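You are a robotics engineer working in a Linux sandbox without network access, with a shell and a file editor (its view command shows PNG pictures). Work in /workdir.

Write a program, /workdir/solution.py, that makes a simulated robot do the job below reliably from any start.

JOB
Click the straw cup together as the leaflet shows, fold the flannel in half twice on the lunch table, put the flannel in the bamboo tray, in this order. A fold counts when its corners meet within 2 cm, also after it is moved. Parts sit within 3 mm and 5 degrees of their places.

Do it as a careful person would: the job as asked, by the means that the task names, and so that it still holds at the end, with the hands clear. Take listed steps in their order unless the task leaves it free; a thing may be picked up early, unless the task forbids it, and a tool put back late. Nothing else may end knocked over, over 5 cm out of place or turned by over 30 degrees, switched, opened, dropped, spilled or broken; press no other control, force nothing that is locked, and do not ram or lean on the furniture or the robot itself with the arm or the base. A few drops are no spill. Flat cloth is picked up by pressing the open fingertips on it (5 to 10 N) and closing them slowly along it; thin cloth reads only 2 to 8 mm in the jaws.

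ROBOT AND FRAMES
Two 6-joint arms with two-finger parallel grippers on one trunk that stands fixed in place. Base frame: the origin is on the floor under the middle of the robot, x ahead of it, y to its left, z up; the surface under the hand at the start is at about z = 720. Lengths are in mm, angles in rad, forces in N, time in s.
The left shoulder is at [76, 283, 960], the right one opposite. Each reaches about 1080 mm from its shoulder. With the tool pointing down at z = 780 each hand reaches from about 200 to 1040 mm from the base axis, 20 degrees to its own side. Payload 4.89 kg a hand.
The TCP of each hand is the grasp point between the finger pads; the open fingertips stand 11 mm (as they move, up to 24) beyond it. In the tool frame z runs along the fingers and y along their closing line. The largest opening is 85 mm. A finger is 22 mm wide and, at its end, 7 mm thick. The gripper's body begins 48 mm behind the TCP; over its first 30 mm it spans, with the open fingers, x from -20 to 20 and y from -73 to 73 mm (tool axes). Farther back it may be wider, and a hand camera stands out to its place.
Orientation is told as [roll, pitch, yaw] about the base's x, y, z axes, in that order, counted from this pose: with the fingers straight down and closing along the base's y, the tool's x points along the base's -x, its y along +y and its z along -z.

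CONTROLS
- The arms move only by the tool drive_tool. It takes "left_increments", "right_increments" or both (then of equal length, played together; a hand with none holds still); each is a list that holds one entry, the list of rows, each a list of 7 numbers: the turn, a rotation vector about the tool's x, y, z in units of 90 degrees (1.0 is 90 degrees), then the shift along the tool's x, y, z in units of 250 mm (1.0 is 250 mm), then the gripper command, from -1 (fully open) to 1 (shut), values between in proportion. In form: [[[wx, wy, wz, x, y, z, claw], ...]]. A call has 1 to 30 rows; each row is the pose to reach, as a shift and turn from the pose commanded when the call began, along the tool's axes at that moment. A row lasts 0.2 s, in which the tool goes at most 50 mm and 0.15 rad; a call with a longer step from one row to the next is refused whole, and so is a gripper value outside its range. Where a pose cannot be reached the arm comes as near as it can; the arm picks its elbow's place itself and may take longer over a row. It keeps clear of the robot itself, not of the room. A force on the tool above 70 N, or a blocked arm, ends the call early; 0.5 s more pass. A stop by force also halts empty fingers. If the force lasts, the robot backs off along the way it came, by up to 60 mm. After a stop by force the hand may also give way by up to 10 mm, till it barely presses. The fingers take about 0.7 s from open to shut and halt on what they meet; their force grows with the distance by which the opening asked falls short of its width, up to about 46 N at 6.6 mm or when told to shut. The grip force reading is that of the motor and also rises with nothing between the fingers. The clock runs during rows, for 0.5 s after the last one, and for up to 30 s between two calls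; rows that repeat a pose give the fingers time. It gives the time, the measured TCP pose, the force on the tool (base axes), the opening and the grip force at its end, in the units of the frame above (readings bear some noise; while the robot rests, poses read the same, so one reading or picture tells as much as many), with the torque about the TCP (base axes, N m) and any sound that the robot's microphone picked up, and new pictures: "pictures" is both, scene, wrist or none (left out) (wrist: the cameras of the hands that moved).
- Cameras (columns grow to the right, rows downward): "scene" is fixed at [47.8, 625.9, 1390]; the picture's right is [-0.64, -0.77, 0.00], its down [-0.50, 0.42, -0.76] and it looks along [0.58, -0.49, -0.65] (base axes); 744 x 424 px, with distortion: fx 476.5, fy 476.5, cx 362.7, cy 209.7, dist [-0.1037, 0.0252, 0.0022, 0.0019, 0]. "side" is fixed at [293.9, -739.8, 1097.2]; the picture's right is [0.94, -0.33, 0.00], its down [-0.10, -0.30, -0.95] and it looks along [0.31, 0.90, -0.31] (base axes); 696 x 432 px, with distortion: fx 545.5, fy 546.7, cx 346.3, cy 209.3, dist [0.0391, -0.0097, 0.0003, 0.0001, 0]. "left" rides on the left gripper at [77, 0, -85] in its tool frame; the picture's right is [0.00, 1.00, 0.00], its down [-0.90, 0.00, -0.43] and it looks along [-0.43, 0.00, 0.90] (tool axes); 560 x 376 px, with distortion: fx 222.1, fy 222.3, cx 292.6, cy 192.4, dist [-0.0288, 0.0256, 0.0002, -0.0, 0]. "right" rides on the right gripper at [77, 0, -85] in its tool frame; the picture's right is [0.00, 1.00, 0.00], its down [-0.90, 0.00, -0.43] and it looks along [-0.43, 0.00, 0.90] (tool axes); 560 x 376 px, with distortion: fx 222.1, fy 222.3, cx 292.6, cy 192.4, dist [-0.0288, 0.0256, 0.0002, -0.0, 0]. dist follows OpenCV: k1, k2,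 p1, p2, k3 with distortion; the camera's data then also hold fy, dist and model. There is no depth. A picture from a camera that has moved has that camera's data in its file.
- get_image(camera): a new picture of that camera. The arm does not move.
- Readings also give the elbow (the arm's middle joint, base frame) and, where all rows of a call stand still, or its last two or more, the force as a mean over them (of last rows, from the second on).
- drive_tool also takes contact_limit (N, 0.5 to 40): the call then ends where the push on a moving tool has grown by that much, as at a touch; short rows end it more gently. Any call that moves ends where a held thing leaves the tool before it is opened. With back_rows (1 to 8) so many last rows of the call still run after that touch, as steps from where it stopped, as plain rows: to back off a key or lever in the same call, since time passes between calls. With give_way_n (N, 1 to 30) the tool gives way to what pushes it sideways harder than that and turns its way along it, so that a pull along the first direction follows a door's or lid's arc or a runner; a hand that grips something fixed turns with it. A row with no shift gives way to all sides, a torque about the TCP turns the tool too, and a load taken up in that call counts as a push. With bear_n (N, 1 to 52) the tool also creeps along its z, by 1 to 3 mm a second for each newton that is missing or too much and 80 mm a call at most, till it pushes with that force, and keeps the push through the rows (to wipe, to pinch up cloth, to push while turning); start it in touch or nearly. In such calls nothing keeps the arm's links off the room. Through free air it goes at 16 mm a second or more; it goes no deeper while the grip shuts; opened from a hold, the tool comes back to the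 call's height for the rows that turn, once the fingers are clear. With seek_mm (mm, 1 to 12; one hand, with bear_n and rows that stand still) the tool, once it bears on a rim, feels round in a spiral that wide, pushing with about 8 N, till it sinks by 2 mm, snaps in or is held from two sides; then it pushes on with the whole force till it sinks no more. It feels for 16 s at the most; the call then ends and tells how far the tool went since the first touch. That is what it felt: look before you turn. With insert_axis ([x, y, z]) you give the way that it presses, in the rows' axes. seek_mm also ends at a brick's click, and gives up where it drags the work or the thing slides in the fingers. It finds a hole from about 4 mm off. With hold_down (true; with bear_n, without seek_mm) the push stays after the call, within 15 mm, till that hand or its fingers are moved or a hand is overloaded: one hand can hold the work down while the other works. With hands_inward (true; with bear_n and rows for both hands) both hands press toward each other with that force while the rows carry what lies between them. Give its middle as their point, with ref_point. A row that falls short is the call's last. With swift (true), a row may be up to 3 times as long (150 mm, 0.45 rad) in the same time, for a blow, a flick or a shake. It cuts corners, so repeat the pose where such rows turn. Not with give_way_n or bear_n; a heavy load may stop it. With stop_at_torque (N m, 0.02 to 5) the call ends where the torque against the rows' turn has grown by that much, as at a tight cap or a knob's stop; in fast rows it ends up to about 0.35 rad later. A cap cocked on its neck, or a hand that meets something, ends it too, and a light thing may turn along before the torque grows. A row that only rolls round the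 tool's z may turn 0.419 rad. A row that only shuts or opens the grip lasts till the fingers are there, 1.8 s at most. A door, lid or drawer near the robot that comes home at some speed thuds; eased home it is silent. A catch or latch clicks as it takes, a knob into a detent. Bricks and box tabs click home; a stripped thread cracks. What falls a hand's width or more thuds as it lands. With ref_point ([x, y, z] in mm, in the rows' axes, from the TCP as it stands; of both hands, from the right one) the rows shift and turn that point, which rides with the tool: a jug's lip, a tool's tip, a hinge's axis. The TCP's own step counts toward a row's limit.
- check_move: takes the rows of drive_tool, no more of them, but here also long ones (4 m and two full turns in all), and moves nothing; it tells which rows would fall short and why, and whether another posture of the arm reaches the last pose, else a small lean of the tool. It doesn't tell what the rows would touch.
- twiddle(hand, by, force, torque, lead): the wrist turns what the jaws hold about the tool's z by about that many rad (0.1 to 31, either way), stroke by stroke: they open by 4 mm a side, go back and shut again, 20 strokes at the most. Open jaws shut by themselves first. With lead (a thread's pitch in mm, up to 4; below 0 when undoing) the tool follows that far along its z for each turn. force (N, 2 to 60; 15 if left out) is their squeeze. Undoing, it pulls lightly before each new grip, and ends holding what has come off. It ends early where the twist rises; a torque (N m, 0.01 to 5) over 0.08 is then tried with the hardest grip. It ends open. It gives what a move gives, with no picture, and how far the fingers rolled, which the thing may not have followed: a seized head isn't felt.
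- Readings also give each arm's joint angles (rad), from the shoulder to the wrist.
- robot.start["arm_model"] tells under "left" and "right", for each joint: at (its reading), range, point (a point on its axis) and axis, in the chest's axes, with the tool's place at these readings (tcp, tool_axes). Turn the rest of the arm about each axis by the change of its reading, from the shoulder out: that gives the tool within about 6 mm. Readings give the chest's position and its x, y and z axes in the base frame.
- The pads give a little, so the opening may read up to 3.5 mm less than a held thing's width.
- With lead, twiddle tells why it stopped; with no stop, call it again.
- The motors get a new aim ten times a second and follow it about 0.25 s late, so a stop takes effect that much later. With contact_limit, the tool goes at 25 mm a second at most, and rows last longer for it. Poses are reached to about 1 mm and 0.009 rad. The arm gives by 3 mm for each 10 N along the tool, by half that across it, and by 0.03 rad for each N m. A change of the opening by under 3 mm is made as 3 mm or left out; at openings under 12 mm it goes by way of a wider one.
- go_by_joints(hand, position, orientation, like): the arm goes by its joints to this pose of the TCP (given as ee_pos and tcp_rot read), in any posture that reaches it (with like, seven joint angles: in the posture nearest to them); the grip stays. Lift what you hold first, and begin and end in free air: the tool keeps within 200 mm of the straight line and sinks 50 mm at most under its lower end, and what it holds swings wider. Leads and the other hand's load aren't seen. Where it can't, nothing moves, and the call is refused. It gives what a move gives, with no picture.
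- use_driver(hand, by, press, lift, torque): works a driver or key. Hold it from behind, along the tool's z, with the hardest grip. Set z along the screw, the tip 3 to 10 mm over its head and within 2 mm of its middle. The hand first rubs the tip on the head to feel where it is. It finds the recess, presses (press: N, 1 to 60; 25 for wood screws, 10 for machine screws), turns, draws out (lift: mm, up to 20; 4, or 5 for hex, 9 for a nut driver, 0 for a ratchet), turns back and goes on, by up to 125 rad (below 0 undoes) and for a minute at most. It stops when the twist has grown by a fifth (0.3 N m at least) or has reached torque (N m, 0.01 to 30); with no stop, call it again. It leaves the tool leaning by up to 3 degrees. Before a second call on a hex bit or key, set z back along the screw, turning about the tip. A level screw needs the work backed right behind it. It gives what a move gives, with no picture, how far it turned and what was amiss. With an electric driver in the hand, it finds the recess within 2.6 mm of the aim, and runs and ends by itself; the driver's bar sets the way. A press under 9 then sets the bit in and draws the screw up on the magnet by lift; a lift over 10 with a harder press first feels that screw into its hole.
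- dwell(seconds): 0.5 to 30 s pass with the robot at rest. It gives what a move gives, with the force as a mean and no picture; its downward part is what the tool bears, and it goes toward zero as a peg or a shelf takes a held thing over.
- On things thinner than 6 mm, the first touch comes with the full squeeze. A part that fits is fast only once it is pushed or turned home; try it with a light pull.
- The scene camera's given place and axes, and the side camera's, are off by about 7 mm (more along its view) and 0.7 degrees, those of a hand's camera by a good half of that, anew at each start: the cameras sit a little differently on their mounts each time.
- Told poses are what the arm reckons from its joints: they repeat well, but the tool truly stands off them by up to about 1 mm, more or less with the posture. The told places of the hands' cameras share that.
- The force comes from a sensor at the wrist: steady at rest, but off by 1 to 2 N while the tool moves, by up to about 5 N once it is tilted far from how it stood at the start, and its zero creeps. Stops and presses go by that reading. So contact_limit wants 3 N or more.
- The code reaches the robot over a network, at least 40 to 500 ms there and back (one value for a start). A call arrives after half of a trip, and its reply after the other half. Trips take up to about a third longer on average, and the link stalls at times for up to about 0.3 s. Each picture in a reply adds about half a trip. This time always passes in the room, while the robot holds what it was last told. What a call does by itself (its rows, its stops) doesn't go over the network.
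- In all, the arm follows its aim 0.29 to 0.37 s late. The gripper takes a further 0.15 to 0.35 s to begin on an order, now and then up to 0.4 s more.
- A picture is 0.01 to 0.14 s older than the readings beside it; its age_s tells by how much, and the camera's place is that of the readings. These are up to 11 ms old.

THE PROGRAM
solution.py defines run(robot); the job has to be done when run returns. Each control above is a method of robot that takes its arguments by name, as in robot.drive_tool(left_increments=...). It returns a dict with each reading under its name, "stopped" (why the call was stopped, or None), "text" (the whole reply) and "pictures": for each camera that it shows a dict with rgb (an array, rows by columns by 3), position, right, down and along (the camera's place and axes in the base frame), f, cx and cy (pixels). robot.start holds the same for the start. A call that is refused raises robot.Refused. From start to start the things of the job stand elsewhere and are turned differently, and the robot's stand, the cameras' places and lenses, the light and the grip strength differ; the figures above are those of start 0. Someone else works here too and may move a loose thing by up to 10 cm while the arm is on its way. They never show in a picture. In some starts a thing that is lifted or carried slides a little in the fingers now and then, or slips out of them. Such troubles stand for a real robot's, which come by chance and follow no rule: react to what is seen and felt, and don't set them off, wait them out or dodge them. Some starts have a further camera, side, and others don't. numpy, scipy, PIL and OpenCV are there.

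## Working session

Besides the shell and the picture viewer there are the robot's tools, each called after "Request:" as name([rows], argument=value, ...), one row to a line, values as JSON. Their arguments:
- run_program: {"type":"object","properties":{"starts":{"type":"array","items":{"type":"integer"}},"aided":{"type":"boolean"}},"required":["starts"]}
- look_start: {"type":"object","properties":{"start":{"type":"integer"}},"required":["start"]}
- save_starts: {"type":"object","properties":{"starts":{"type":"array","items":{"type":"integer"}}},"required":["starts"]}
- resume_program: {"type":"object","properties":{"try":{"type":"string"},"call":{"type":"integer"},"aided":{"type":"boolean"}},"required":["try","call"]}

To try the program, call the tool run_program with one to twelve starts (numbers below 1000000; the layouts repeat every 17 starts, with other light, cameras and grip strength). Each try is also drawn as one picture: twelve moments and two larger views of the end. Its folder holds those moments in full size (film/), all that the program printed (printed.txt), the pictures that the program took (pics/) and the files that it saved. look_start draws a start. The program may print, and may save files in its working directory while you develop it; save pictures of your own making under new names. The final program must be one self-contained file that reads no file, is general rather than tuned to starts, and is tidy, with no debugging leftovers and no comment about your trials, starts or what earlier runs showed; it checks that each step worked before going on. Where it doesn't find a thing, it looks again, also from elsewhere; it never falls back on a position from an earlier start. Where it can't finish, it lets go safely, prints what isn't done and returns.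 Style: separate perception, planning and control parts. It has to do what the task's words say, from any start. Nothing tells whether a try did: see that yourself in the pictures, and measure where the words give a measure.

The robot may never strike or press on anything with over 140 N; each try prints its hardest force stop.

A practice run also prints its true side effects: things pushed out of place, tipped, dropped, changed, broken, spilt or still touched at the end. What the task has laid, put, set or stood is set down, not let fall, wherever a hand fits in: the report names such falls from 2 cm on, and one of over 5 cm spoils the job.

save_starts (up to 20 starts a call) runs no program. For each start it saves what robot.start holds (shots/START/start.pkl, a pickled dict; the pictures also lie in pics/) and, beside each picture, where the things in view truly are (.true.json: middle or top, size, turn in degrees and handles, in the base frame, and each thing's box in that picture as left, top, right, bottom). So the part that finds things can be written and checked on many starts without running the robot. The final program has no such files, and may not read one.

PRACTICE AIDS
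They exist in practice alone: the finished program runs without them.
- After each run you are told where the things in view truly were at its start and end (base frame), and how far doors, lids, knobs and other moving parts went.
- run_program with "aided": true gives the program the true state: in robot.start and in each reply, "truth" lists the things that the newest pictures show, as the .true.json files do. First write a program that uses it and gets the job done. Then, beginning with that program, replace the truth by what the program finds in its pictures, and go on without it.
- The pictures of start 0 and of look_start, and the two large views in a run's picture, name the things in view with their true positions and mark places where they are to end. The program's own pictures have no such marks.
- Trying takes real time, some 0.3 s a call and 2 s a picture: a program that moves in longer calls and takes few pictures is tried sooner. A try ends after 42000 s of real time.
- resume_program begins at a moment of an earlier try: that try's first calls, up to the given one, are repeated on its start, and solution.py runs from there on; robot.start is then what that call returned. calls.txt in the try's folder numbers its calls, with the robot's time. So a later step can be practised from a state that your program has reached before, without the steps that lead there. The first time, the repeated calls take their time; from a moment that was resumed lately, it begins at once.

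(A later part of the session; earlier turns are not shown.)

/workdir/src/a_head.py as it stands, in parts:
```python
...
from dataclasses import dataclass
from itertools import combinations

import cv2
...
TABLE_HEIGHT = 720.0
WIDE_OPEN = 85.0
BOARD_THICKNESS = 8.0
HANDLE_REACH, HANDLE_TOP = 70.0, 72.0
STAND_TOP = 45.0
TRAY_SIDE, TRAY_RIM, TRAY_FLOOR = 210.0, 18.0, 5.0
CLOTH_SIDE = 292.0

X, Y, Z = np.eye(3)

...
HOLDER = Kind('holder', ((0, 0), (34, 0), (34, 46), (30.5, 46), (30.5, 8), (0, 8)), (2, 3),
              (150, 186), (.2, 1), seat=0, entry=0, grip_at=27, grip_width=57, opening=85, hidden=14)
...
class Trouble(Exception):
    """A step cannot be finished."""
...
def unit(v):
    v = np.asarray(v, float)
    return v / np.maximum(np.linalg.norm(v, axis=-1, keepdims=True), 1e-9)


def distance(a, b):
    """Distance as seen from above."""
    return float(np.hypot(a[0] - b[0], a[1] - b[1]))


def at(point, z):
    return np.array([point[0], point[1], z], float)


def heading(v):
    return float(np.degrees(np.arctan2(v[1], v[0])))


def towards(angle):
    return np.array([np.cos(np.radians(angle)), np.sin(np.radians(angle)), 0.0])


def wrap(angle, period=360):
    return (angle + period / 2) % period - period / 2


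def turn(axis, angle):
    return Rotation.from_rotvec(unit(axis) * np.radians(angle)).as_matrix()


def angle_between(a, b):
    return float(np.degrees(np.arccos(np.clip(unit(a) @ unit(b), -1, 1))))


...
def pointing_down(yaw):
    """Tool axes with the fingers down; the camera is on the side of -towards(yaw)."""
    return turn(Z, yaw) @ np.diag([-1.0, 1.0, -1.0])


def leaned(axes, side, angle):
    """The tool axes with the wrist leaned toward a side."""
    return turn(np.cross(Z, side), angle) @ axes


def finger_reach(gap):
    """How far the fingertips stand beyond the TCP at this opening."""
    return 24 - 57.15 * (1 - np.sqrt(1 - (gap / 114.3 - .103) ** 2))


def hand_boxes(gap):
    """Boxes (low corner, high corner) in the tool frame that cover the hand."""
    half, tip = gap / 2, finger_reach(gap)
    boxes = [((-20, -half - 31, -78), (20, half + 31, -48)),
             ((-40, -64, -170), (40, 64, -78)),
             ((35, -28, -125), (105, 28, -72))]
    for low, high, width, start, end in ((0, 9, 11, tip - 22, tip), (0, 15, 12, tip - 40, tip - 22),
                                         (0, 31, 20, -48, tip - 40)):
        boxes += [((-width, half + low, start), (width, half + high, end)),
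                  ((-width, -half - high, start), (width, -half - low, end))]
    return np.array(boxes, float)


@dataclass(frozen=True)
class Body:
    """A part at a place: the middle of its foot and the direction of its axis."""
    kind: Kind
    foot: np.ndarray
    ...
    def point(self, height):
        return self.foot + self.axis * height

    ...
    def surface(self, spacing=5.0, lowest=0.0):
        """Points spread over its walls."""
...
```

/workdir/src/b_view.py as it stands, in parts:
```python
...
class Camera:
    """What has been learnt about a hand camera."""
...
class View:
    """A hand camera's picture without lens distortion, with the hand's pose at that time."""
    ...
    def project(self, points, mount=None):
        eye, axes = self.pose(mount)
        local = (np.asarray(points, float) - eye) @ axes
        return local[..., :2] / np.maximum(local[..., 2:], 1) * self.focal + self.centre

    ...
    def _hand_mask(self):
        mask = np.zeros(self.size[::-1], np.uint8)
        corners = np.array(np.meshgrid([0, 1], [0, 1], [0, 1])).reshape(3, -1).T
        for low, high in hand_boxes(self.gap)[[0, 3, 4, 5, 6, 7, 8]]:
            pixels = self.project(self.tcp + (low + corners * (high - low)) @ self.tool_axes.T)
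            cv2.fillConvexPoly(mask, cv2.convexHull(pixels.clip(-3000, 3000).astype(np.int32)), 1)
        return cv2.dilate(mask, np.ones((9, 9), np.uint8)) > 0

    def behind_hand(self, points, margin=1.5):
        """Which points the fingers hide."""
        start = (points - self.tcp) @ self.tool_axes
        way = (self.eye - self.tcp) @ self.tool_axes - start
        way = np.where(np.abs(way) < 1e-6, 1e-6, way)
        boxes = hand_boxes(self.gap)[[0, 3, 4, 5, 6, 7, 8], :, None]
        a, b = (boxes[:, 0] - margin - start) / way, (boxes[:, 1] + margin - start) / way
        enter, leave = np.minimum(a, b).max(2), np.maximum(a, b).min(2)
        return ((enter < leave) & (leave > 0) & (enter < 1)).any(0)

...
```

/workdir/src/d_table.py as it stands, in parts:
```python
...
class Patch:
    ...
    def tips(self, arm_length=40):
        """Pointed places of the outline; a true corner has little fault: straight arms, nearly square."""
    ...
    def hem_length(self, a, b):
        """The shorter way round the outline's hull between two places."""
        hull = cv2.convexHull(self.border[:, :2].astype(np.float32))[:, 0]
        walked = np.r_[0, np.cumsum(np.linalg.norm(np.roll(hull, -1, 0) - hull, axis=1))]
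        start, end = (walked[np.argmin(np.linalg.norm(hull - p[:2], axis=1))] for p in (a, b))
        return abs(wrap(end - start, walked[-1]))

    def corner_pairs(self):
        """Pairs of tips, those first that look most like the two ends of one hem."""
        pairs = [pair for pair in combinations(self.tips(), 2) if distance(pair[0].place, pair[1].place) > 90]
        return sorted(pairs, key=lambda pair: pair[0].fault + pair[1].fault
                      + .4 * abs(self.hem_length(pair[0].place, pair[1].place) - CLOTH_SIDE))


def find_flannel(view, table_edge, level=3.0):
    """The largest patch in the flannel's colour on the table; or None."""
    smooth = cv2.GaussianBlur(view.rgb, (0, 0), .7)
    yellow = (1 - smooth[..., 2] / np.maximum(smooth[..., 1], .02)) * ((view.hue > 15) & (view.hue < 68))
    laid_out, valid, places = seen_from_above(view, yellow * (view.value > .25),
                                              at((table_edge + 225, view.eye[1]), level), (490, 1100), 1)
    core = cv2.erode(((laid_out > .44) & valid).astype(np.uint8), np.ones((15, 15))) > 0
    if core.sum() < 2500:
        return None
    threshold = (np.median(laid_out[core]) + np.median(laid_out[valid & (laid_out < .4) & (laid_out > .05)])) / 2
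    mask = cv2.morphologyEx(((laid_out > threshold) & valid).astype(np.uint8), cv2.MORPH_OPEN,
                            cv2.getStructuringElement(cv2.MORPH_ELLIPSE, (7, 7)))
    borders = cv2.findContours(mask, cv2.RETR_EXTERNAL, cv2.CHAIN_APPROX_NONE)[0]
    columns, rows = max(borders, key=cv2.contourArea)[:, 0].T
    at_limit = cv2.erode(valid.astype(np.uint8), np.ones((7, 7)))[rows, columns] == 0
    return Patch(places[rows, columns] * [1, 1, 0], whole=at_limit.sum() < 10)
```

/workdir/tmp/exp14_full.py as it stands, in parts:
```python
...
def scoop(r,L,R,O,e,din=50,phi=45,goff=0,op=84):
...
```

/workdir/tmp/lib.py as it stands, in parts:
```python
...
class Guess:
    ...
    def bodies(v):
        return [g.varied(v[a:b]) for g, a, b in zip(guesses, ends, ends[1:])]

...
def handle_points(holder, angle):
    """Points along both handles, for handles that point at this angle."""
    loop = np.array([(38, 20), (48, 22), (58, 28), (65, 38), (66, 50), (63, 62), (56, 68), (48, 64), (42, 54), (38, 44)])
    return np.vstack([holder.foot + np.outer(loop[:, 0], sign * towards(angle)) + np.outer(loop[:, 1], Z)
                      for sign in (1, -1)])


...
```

```bash
cd /workdir && python3 - <<'EOF'
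s=open('src/d_table.py').read()
a=s.index('    def corner_pairs'); b=s.index('def find_flannel')
s=s[:a]+'''    def corner_pairs(self):
        """Pairs of tips, those first that may be the two ends of one hem and lie on the far side."""
        def doubt(pair):
            surplus = self.hem_length(pair[0].place, pair[1].place) - CLOTH_SIDE
            return max(2 * surplus, -.25 * surplus) + sum(t.fault - .1 * t.place[0] for t in pair)

        return sorted((pair for pair in combinations(self.tips(), 2)
                       if distance(pair[0].place, pair[1].place) > 90), key=doubt)


'''+s[b:]
open('src/d_table.py','w').write(s)
EOF
python3 tmp/t4.py | cut -c1-60
cat > src/e_plan.py <<'EOF'
# ---------------------------------------------------------------------------
# Planning: where things are, and how the hand gets at them
# ---------------------------------------------------------------------------

Way = namedtuple('Way', 'place axes opening', defaults=(None, None, None))


class Scene:
    """What is known of the table."""

    def __init__(self):
        self.edge = None        # x of the table's near edge
        self.board = None
        self.stand = None       # foot of the straw's stand
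        self.handles = 0.0      # heading of the holder's handles
        self.bodies = {}        # by kind, wherever they were last seen
        self.in_cup = []        # kinds that have been fitted

    def may_hold_a_part(self, place):
        return self.edge < place[0] < self.edge + 445 and abs(place[1]) < 850

    def level(self, points):
        """Height of the table or the board under these points."""
        local = (np.atleast_2d(points) - self.board.centre) @ turn(Z, self.board.heading)
        return BOARD_THICKNESS * (np.abs(local[:, :2]) < np.array(BOARD_SIDES) / 2 + 3).all(1)

    def obstacles(self, *without):
        points = [body.surface() for kind, body in self.bodies.items() if kind not in without]
        if HOLDER in self.bodies and HOLDER not in without:
            points += [handle_points(self.bodies[HOLDER], self.handles + a) for a in (-7, 0, 7)]
        if self.stand is not None:
            points.append([self.stand + 10 * towards(a) + STAND_TOP * Z for a in range(0, 360, 30)])
        return np.vstack(points)

    @property
    def cup_top(self):
        return max([HANDLE_TOP] + [kind.seat + kind.height for kind in self.in_cup])

    @property
    def cloth_line(self):
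        """y of the middle of the free strip between the board and the tray."""
        return self.board.corners[:, 1].max() + 185


def attitude(axes, azimuth):
    """Tool axes as a lean (rotation vector) and a yaw within half a turn of the azimuth."""
    lean = unit(np.cross(-Z, axes[:, 2])) * np.radians(angle_between(-Z, axes[:, 2]))
    upright = Rotation.from_rotvec(-lean).as_matrix() @ axes
    return lean, azimuth + wrap(heading(-upright[:, 0]) - azimuth)


def nearest_yaw(closing_line, wanted):
    """The yaw nearest to the wanted one at which the fingers close along a line."""
    return wanted + wrap(heading(closing_line) - 90 - wanted, 180)


def camera_above(place, height, yaw=0.0, lean=0.0):
    axes = leaned(pointing_down(yaw), towards(yaw), lean)
    return Way(at(place, height) - axes @ CAMERA_PLACE, axes)


def clearance(scene, obstacles, place, axes, gap):
    """Room around the hand; room above the table or the board counts fourfold."""
    boxes = hand_boxes(gap)
    local = (obstacles - place) @ axes
    outside = np.maximum(boxes[:, None, 0] - local, local - boxes[:, None, 1])
    around = np.linalg.norm(outside.clip(0), axis=2) + outside.max(2).clip(max=0)
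    corners = place + box_corners(boxes).reshape(-1, 3) @ axes.T
    return min(around.min(), 4 * (corners[:, 2] - scene.level(corners)).min())


def passing_height(obstacles, start, end, below, radius=55):
    """Lowest level for the TCP between two places, for a hand or load that reaches so far below it."""
    way = at(end, 0) - at(start, 0)
    offsets = (obstacles - start) * [1, 1, 0]
    off = np.linalg.norm(offsets - np.outer((offsets @ way / max(way @ way, 1)).clip(0, 1), way), axis=1)
    needed = obstacles[:, 2] + np.select([off < radius + 10, off < 125], [below + 12, -35], -1e3)
    return max(needed.max(), below + 22)


def grasps_from_the_top(body):
    kind = body.kind
    swing = turn(np.cross(Z, body.axis), body.tilt)
    place = body.point(kind.grip_at + finger_reach(kind.grip_width))
    return [Way(place, swing @ pointing_down(yaw)) for yaw in range(-180, 180, 5)]


def grasps_from_the_side(scene, body):
    """Across a lying part, with the wrist leaned toward its top end."""
    spot, top_end = body.point(body.kind.grip_at + 10), heading(body.axis)
    support = BOARD_THICKNESS * (spot[2] - body.kind.radius > 4)
    grasps = []
    for lean, flip, skew in product((22, 32), (180, 0), (0, -12, 12)):
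        axes = leaned(pointing_down(top_end + flip + skew), towards(top_end + skew), lean)
        lowest = max(support, scene.level(spot)[0]) + 2 + 11 * np.sin(np.radians(lean))
        depth = min(10, spot[2] - lowest) / np.cos(np.radians(lean))
        grasps.append(Way(spot + axes[:, 2] * (depth - finger_reach(body.kind.grip_width)), axes))
    return grasps


def plan_grasp(scene, body, base, wanted_yaw):
    """The grasp with room for the fingers, on the way in too, that lies nearest to the wanted yaw."""
    kind, azimuth = body.kind, heading(body.foot - base)
    obstacles = scene.obstacles(kind)
    obstacles = np.vstack([obstacles[np.linalg.norm(obstacles - body.middle, axis=1) < 220], -1e3 * Z])
    lying = body.tilt > 40
    if kind is HOLDER:
        grasps = [g for g in grasps_from_the_top(body) if abs(g.axes[:, 1] @ towards(scene.handles)) < .2]
    else:
        grasps = grasps_from_the_side(scene, body) if lying else grasps_from_the_top(body)

    def room(grasp):
        return min(clearance(scene, obstacles, grasp.place - grasp.axes[:, 2] * back, grasp.axes, gap)
                   for back, gap in ((0, kind.grip_width), (0, kind.opening), (25, kind.opening), (50, kind.opening)))

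    def merit(grasp):
        yaw = attitude(grasp.axes, azimuth)[1]
        askew = abs(grasp.axes[:, 1] @ (towards(scene.handles) if kind is HOLDER else body.axis))
        return min(room(grasp), 8 if lying else 12) - 15 * askew - .01 * abs(yaw - wanted_yaw)

    best = max((g for g in grasps if abs(attitude(g.axes, azimuth)[1] - azimuth) < 160), key=merit)
    if room(best) < -2:
        raise Trouble(f'there is no room to grip the {kind.name}')
    return best


def fitting_attitudes(scene, held, base):
    """Tool axes that hold the part upright over the cup, the best first."""
    cup, kind = scene.bodies[HOLDER].foot, held.kind
    azimuth, obstacles = heading(cup - base), scene.obstacles(kind)
    axis = pointing_down(0) @ held.axis
    upright = turn(np.cross(axis, Z), angle_between(axis, Z)) @ pointing_down(0)

    def merit(axes):
        place = at(cup, kind.seat) - axes @ held.foot
        room = min(clearance(scene, obstacles, place, axes, gap) for gap in (kind.grip_width, kind.opening))
        wrist_inward = -axes[:, 2] @ towards(azimuth + 180)
        return min(room, 12) - 6 * abs(wrist_inward) - .02 * abs(attitude(axes, azimuth)[1] - azimuth)

    options = [turn(Z, yaw) @ upright for yaw in range(0, 360, 15)]
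    return sorted((a for a in options if abs(attitude(a, azimuth)[1] - azimuth) < 150), key=merit, reverse=True)


def assembly_spot(scene):
    """A free place near the table's edge, to the right of the board, where the cup is out of the way."""
    obstacles = scene.obstacles(HOLDER)
    right_end = scene.board.corners[:, 1].min()
    spots = [np.array([scene.edge + ahead, right_end - aside, 0]) for ahead in (100, 85) for aside in (60, 90, 120, 30)]
    return max(spots, key=lambda spot: min(np.linalg.norm((obstacles - spot)[:, :2], axis=1).min(), 105))


EOF
cat > src/f_clothplan.py <<'EOF'
# ---------------------------------------------------------------------------
# Planning: the flannel
# ---------------------------------------------------------------------------

def fingertips_at(place, axes, gap, side=None):
    """The pose that puts the middle of the fingertips, or the pad of the finger on one side, at a place."""
    if side is not None:
        place = place - axes[:, 1] * np.sign(axes[:, 1] @ side) * gap / 2
    return Way(place - axes[:, 2] * finger_reach(gap), axes)


@dataclass
class Pinch:
    """Open fingers set on the cloth; they close about the spot, or toward the finger on one side."""
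    spot: np.ndarray
    axes: np.ndarray
    opening: float
    side: np.ndarray = None

    def pose(self, z, gap):
        return fingertips_at(at(self.spot, z), self.axes, gap, self.side)

    def height(self, tcp):
        """z of the fingertips for a place of the open hand."""
        return tcp[2] - self.pose(0, self.opening).place[2]

    def closing(self, z, steps=6):
        """Rows that shut the fingers, which lag by a row, with their tips kept on one level."""
        asked = list(np.linspace(self.opening, 14, steps + 1)[1:]) + [0, 0]
        actual = [self.opening] + asked[:steps - 1] + [12, 8]
        return [self.pose(z + .05 * i, gap)._replace(opening=order) for i, (order, gap) in enumerate(zip(asked, actual))]


class Scoop(Pinch):
    """The finger on one side pins the packet, while the other slides under its edge along the table."""

    def pose(self, z, gap, pinned=None):
        rise = (z if pinned is None else pinned) + .5
        lean = min(30, np.degrees(np.arcsin(np.clip(rise / (gap + 7), 0, 1))))
        return fingertips_at(at(self.spot, z), leaned(self.axes, -self.side, lean), gap, self.side)

    def closing(self, z, steps=None):
        asked = [74, 64, 54, 46, 38, 32, 26, 20, 14, 0, 0]
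        return [self.pose(z, gap)._replace(opening=order) for order, gap in zip(asked, [self.opening] + asked[:8] + [16, 16])]


def corner_pinch(tip, centre, wanted_yaw):
    inward = unit(tip.inward + unit(centre - tip.place))
    return Pinch(tip.place + 42 * inward, pointing_down(nearest_yaw(inward, wanted_yaw)), 60)


def laying_ways(scene, y, side):
    """One hand's way to lower the hanging cloth past the table's edge and draw it flat onto the top.

    side is 1 for the left hand and -1 for the right one.
    """
    course = ((-20, 330, 90, 0), (-20, 210, 90, 0), (75, 180, 80, 0), (195, 100, 65, 0),
              (280, 65, 50, 0), (340, 58, 45, 0), (328, 34, 45, 8))
    return [Way(np.array([scene.edge + ahead, y - side * slack, z]), pointing_down(-side * yaw))
            for ahead, z, yaw, slack in course]


def middle_pinches(corners):
    """For the left and the right hand: the ends of the line that halves the flat cloth."""
    near_left, near_right, far_right, far_left = corners
    leftward = unit(near_left - near_right)
    return [Pinch(near + unit(far - near) * 147 - side * 39 * leftward,
                  pointing_down(nearest_yaw(np.cross(Z, leftward), -90 * side)), 76)
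            for near, far, side in ((near_left, far_left, 1), (near_right, far_right, -1))]


def first_fold_ways(scene, offset, axes, hanging_lean):
    """One hand's way to hang the halved cloth past the table's edge and draw it onto the top, fold first."""
    course = ((5, 160, hanging_lean), (5, 80, hanging_lean), (45, 70, hanging_lean), (100, 65, min(hanging_lean, 60)),
              (185, 33, 30), (210, 30, 30))
    return [fingertips_at(np.array([scene.edge + ahead, scene.cloth_line, z]) + offset, leaned(axes, X, lean), 10)
            for ahead, z, lean in course]


def second_fold(corners):
    """The pinch at the strip's right end, the way over to its left end, and the way out of the cloth."""
    near_left, near_right, far_right, far_left = corners
    leftward = unit(near_left - near_right)
    inward = np.cross(leftward, Z)
    upright = pointing_down(nearest_yaw(leftward, 0))
    pinch = Pinch(near_right + 53 * leftward + 50 * inward, leaned(upright, leftward, -7), 60, leftward)
    end = near_left - (53 - SECOND_FOLD_OVERSHOOT) * leftward + 50 * inward
    over = []
    for t in np.linspace(0, 1, 9)[1:]:
        place = pinch.spot + (end - pinch.spot) * (1 - np.cos(np.pi * t)) / 2
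        axes = leaned(upright, leftward, -7 + 67 * min(1, 1.3 * t))
        over.append(fingertips_at(at(place, 30 - 8 * t + 53 * np.sin(np.pi * t)), axes, 10, leftward))
    out = [fingertips_at(at(end, 22 + .05 * i), axes, gap, leftward)._replace(opening=order)
           for i, (order, gap) in enumerate(zip((14, 30, 45, 60, 75, 75, 75), (10, 14, 30, 45, 60, 75, 75)))]
    out += [fingertips_at(at(end + away * leftward, z), axes, 75, leftward) for away, z in ((29, 32), (73, 52), (73, 122))]
    return pinch, over, out


def corner_scoop(patch, open_corner):
    """The scoop along the packet's diagonal at the corner where the flannel's four corners meet."""
    corner = min(patch.corners(), key=lambda c: distance(c, open_corner))
    outward = towards(heading(corner - patch.centre) + wrap(patch.heading + 45 - heading(corner - patch.centre), 90))
    return Scoop(corner - 74 * outward, pointing_down(nearest_yaw(outward, 0)), WIDE_OPEN - 1, -outward)


def drag_to_tray(scoop, axes, z, packet_centre, tray):
    """The way that draws the packet, corner first, along a diagonal into the tray; and the way out of it."""
    start, facing = at(scoop.spot, 0), heading(-scoop.side)
    course = heading(tray.centre - packet_centre)
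    arrival = course + wrap(tray.heading + 45 - course, 90)
    end = at(tray.centre, 0) + turn(Z, arrival - facing) @ (start - packet_centre)
    lead = distance(start, end) / 2.5
    knots = np.array([start, start + lead * towards((course + facing) / 2), end - lead * towards(arrival), end])
    drag = []
    for t in np.linspace(0, 1, 11)[1:]:
        place = np.array([(1 - t) ** 3, 3 * (1 - t) ** 2 * t, 3 * (1 - t) * t ** 2, t ** 3]) @ knots
        spin = turn(Z, wrap(arrival - facing) * min(1, 1.25 * t))
        drag.append(fingertips_at(at(place, z + (35 if t < .85 else 25)), spin @ axes, 16, spin @ scoop.side))
    drag.append(fingertips_at(at(end, z + 9), spin @ axes, 16, spin @ scoop.side))
    out = [fingertips_at(at(end, z + 9 + rise), spin @ axes, gap, spin @ scoop.side)._replace(opening=order)
           for order, gap, rise in zip((14, 28, 42, 56, 70, 70, 70, 70), (16, 16, 28, 42, 56, 70, 70, 70),
                                       (0, .05, .1, .15, .2, .25, .3, 50))]
    return drag, out, end + 74 * towards(arrival)


EOF
cat > src/g_control.py <<'EOF'
# ---------------------------------------------------------------------------
# Control
# ---------------------------------------------------------------------------

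class Arm:
    """One arm: its readings, the pose last commanded, and its simple moves."""

    def __init__(self, rig, side):
        self.rig, self.side, self.camera = rig, side, Camera()
        self.base = at(rig.robot.start['arm_model'][side]['point'][0], 0)
        self.aim = Way(self.tcp, self.tool_axes, WIDE_OPEN)

    def reading(self, name):
        return np.array(self.rig.readings[f'{self.side}_{name}'], float)

    @property
    def tcp(self):
        return self.reading('ee_pos') - self.rig.table_height * Z

    @property
    def tool_axes(self):
        return Rotation.from_euler('xyz', self.reading('tcp_rot')).as_matrix() @ pointing_down(0)

    @property
    def gap(self):
        return float(self.reading('finger_gap'))

    @property
    def force(self):
        return self.reading('contact_force')

    @property
    def yaw(self):
        return attitude(self.aim.axes, heading(self.aim.place - self.base))[1]

    def take_pose_as_aim(self):
        self.aim = Way(self.tcp, self.tool_axes, self.aim.opening)

    def row(self, way):
        turning = Rotation.from_matrix(self.aim.axes.T @ way.axes).as_rotvec() / (np.pi / 2)
        shift = (way.place - self.aim.place) @ self.aim.axes / 250
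        return [float(v) for v in (*turning, *shift, np.clip(1 - 2 * way.opening / WIDE_OPEN, -1, 1))]

    def between(self, start, end, count):
        """Poses from one to another, turning the way that the wrist's last joint allows."""
        (lean, yaw), (last_lean, last_yaw) = (attitude(w.axes, heading(w.place - self.base)) for w in (start, end))
        return [Way(start.place + t * (end.place - start.place),
                    Rotation.from_rotvec(lean + t * (last_lean - lean)).as_matrix()
                    @ pointing_down(yaw + t * (last_yaw - yaw)), end.opening)
                for t in np.arange(1, count + 1) / count]

    def rows_needed(self, start, end, step):
        axes = [start.axes] + [way.axes for way in self.between(start, end, 6)]
        turning = 6 * max(Rotation.from_matrix(a.T @ b).magnitude() for a, b in zip(axes, axes[1:]))
        return max(1, int(np.ceil(max(np.linalg.norm(end.place - start.place) / step, turning / .135))))

    def can_reach(self, *ways):
        rows, start = [], self.aim
        for way in ways:
            way = way._replace(opening=self.aim.opening)
            rows += [self.row(w) for w in self.between(start, way, 4)]
            start = way
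        return 'short' not in self.rig.robot.check_move(**{f'{self.side}_increments': [rows]})['text']

    def go(self, *ways, **options):
        return self.rig.drive({self: ways}, **options)

    def look(self, *ways, **options):
        """Move, come to rest and take a picture."""
        self.go(*(ways or [Way()]), hold=2, pictures='wrist', **options)
        return View(self.rig.pictures[self.side], self.camera, self.rig.table_height,
                    self.tcp, self.tool_axes, self.gap)

    def over_to(self, way, level=TRAVEL_LEVEL):
        """The ways that rise to a level, cross, and come down to a pose."""
        level = max(level, min(self.aim.place[2], way.place[2]))
        return [Way(at(self.aim.place, max(level, self.aim.place[2]))),
                Way(at(way.place, max(level, way.place[2])), way.axes, way.opening), way]

    def shift(self, by, **options):
        return self.go(Way(self.aim.place + by), **options)

    def touch(self, place, force, step=4):
        """Move toward a place; tells whether something was met on the way."""
        return self.go(Way(place), step=step, contact_limit=force)

    def centre(self, point, target):
        """Bring a point of the tool frame exactly above a target."""
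        for _ in range(3):
            error = (target - self.tcp - self.tool_axes @ point) * [1, 1, 0]
            if np.linalg.norm(error) < .25:
                break
            self.shift(error, hold=1)

    def press(self, force, resting, until):
        """Push down, by steps, till the force has grown this much or a condition holds; then ease off."""
        start = self.tcp[2]
        for share in (.5, .8, 1, 1, 1):
            missing = share * force - (self.force[2] - resting)
            if until() or start - self.tcp[2] > 9 or (share == 1 and missing < 2):
                break
            self.shift(-GIVE * abs(self.aim.axes[2, 2]).clip(.5) * max(missing, 2) * Z, step=3, hold=1)
        for _ in range(3):
            if self.force[2] - resting > 4:
                self.shift(GIVE * (self.force[2] - resting) * Z)

    def feel_for_hole(self):
        self.go(Way(), hold=2, bear_n=12, seek_mm=4, insert_axis=[float(v) for v in -Z @ self.aim.axes])
        self.shift(Z * GIVE * max(self.force[2], 0))
        self.take_pose_as_aim()

    def let_go(self):
        """Set down whatever the fingers hold, open them and rise."""
        self.take_pose_as_aim()
        if self.aim.opening < self.gap - 1 or self.aim.opening == 0 and self.gap > 1.5:
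            self.touch(at(self.aim.place, 28), 5)
        self.go(Way(opening=min(self.gap + 24, WIDE_OPEN)), hold=2, lenient=True)
        self.go(Way(at(self.aim.place, max(self.aim.place[2], TRAVEL_LEVEL))), step=25, lenient=True)


class Rig:
    """The robot: plays ways as rows, for one arm or both together."""

    def __init__(self, robot):
        self.robot, self.readings, self.pictures = robot, robot.start, {}
        self.table_height, self.clicks = TABLE_HEIGHT, 0
        self.left, self.right = Arm(self, 'left'), Arm(self, 'right')

    def set_table_level(self, z):
        self.table_height += z
        for arm in (self.left, self.right):
            arm.aim = arm.aim._replace(place=arm.aim.place - z * Z)

    def drive(self, paths, step=45, hold=0, pictures=None, lenient=False, **options):
        """Tells whether the move was stopped; a stop that the options do not ask for is a Trouble."""
        poses = {arm: [arm.aim] for arm in paths}
        for ways in zip(*paths.values()):
            ends = {arm: Way(*(old if new is None else new for old, new in zip(poses[arm][-1], way)))
                    for arm, way in zip(paths, ways)}
            count = max(arm.rows_needed(poses[arm][-1], ends[arm], step) for arm in paths)
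            for arm in paths:
                poses[arm] += arm.between(poses[arm][-1], ends[arm], count)
        poses = {arm: rows[1:] + rows[-1:] * hold for arm, rows in poses.items()}
        while any(poses.values()):
            count = min(self._rows_for_a_call(arm, rows) for arm, rows in poses.items())
            now = {arm: rows[:count] for arm, rows in poses.items()}
            poses = {arm: rows[count:] for arm, rows in poses.items()}
            wanted = {'pictures': pictures} if pictures and not any(poses.values()) else {}
            stopped = self._play(now, **options, **wanted)
            if stopped and not (options or lenient):
                raise Trouble(f'a move was stopped: {stopped}')
            if stopped:
                return True
        return False

    @staticmethod
    def _rows_for_a_call(arm, rows):
        turned = [Rotation.from_matrix(arm.aim.axes.T @ way.axes).magnitude() for way in rows[:30]]
        return next((i for i, angle in enumerate(turned) if angle > 2.9), len(turned))

    def _play(self, poses, **options):
        rows = {f'{arm.side}_increments': [[arm.row(way) for way in ways]] for arm, ways in poses.items()}
        try:
            reply = self.robot.drive_tool(**rows, **options)
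        except self.robot.Refused as refusal:
            raise Trouble(f'a move was refused: {refusal}') from refusal
        self.readings, self.pictures = reply, reply.get('pictures', {})
        self.clicks += any(sound in str(reply.get('heard', '')) for sound in ('snap', 'click'))
        for arm, ways in poses.items():
            arm.aim = ways[-1]
            adrift = np.linalg.norm(arm.force) < 2.5 and np.linalg.norm(arm.tcp - arm.aim.place) > 2
            if reply['stopped'] or adrift or f'{arm.side} hand out of reach' in reply['text']:
                arm.take_pose_as_aim()
        return reply['stopped']


def persist(rig, step, tries):
    """Run a step till it ends without a Trouble; after each one, the hands let go."""
    for remaining in reversed(range(tries)):
        try:
            return step()
        except Trouble:
            for arm in (rig.left, rig.right):
                arm.let_go()
            if not remaining:
                raise


EOF
python3 - <<'EOF'
s=open('/workdir/src/a_head.py').read()
s=s.replace("from itertools import combinations\n","from itertools import combinations, product\n")
s=s.replace("BOARD_THICKNESS = 8.0\n","CAMERA_PLACE = np.array([77.0, 0.0, -85.0])     # in the tool frame\nGIVE = .3                                       # mm for each N along the tool\nTRAVEL_LEVEL = 215.0\nBOARD_SIDES, BOARD_THICKNESS = (165.0, 230.0), 8.0\n")
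s=s.replace("CLOTH_SIDE = 292.0\n","CLOTH_SIDE = 292.0\nSECOND_FOLD_OVERSHOOT = 5.0\n")
s=s.replace('''    return np.array(boxes, float)

''','''    return np.array(boxes, float)


def box_corners(boxes):
    return boxes[:, :1] + np.array(list(product((0, 1), repeat=3))) * (boxes[:, 1:] - boxes[:, :1])

''')
open('/workdir/src/a_head.py','w').write(s)
s=open('/workdir/src/b_view.py').read()
s=s.replace('''        corners = np.array(np.meshgrid([0, 1], [0, 1], [0, 1])).reshape(3, -1).T
        for low, high in hand_boxes(self.gap)[[0, 3, 4, 5, 6, 7, 8]]:
            pixels = self.project(self.tcp + (low + corners * (high - low)) @ self.tool_axes.T)
''','''        for corners in box_corners(hand_boxes(self.gap)[2:]):
            pixels = self.project(self.tcp + corners @ self.tool_axes.T)
''').replace("hand_boxes(self.gap)[[0, 3, 4, 5, 6, 7, 8], :, None]","hand_boxes(self.gap)[2:, :, None]")
open('/workdir/src/b_view.py','w').write(s)
s=open('/workdir/src/a_head.py').read()
s=s.replace('''    """Boxes (low corner, high corner) in the tool frame that cover the hand."""
    half, tip = gap / 2, finger_reach(gap)
    boxes = [((-20, -half - 31, -78), (20, half + 31, -48)),
             ((-40, -64, -170), (40, 64, -78)),
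             ((35, -28, -125), (105, 28, -72))]
''','''    """Boxes (low corner, high corner) in the tool frame that cover camera, body, knuckles and fingers."""
    half, tip = gap / 2, finger_reach(gap)
    boxes = [((35, -28, -125), (105, 28, -72)),
             ((-40, -64, -170), (40, 64, -78)),
             ((-20, -half - 31, -78), (20, half + 31, -48))]
''')
open('/workdir/src/a_head.py','w').write(s)
EOF
```

```text
s0 False 0.39 ['c2c3 14+11 L240', 'xx 46+27 L284', 'xc3 14+1
s1 True 0.38 ['c2c3 13+15 L239', 'xx 38+27 L281', 'xc2 38+13
s2 False 0.23 ['xc2 8+16 L228', 'xc2 12+16 L240', 'xx 8+12 L
s3 True 0.35 ['c2c3 25+16 L231', 'xx 16+44 L271', 'c2x 25+14
s4 True 0.33 ['xc3 22+14 L217', 'xx 22+14 L301', 'xc3 14+14 
s5 True 0.34 ['c2x 23+41 L250', 'c2c3 23+38 L219', 'c2x 23+1
s6 False 0.36 ['c2c3 17+15 L226', 'c2x 17+41 L259', 'xc3 16+
s7 False 0.3 ['c2c3 45+9 L231', 'c3x 9+41 L223', 'xc3 47+9 L
s8 True 0.36 ['c2c3 20+10 L225', 'xc3 22+10 L155', 'xx 22+43
s9 True 0.38 ['c2c3 16+12 L236', 'xx 45+28 L275', 'xc3 15+12
s10 False 0.33 ['c2c3 22+22 L227', 'c2x 22+15 L306', 'xc2 39
s11 False 0.37 ['c2c3 30+11 L240', 'c3x 11+27 L243', 'xc3 15
s12 True 0.34 ['c2c3 19+17 L216', 'c2x 19+7 L307', 'xc3 7+17
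s13 False 0.32 ['c2c3 16+13 L240', 'xc2 22+16 L270', 'xx 49+
s14 True 0.33 ['c2c3 18+20 L211', 'c2x 18+31 L181', 'c2x 18+
s15 True 0.37 ['c2c3 21+11 L230', 'xx 29+23 L263', 'xc2 29+2
s16 True 0.35 ['c2c3 22+13 L226', 'xc1 22+41 L272', 'c2x 22+
014_start0 True 0.45 ['c2c3 13+11 L284', 'xc3 12+11 L203', '
014_start10 True 0.44 ['c2c3 13+8 L282', 'xc3 15+8 L199', 'x
014_start11 True 0.42 ['c2c3 11+12 L279', 'xc2 37+11 L192', 
014_start13 True 0.43 ['c2c3 12+12 L282', 'xc3 16+12 L195', 
014_start2 True 0.46 ['c2c3 12+10 L294', 'xc2 38+12 L198', '
014_start3 True 0.44 ['c2c3 12+11 L288', 'xc2 17+12 L305', '
runs/014_start4 none True
014_start5 True 0.42 ['c2c3 13+15 L264', 'xc2 35+13 L192', '
014_start6 True 0.42 ['c2c3 13+14 L282', 'xc3 28+14 L179', '
runs/014_start7 none True
014_start8 True 0.44 ['c2c3 10+10 L278', 'xc2 35+10 L195', '
014_start9 True 0.44 ['c2c3 12+12 L285', 'xc3 16+12 L196', '
```

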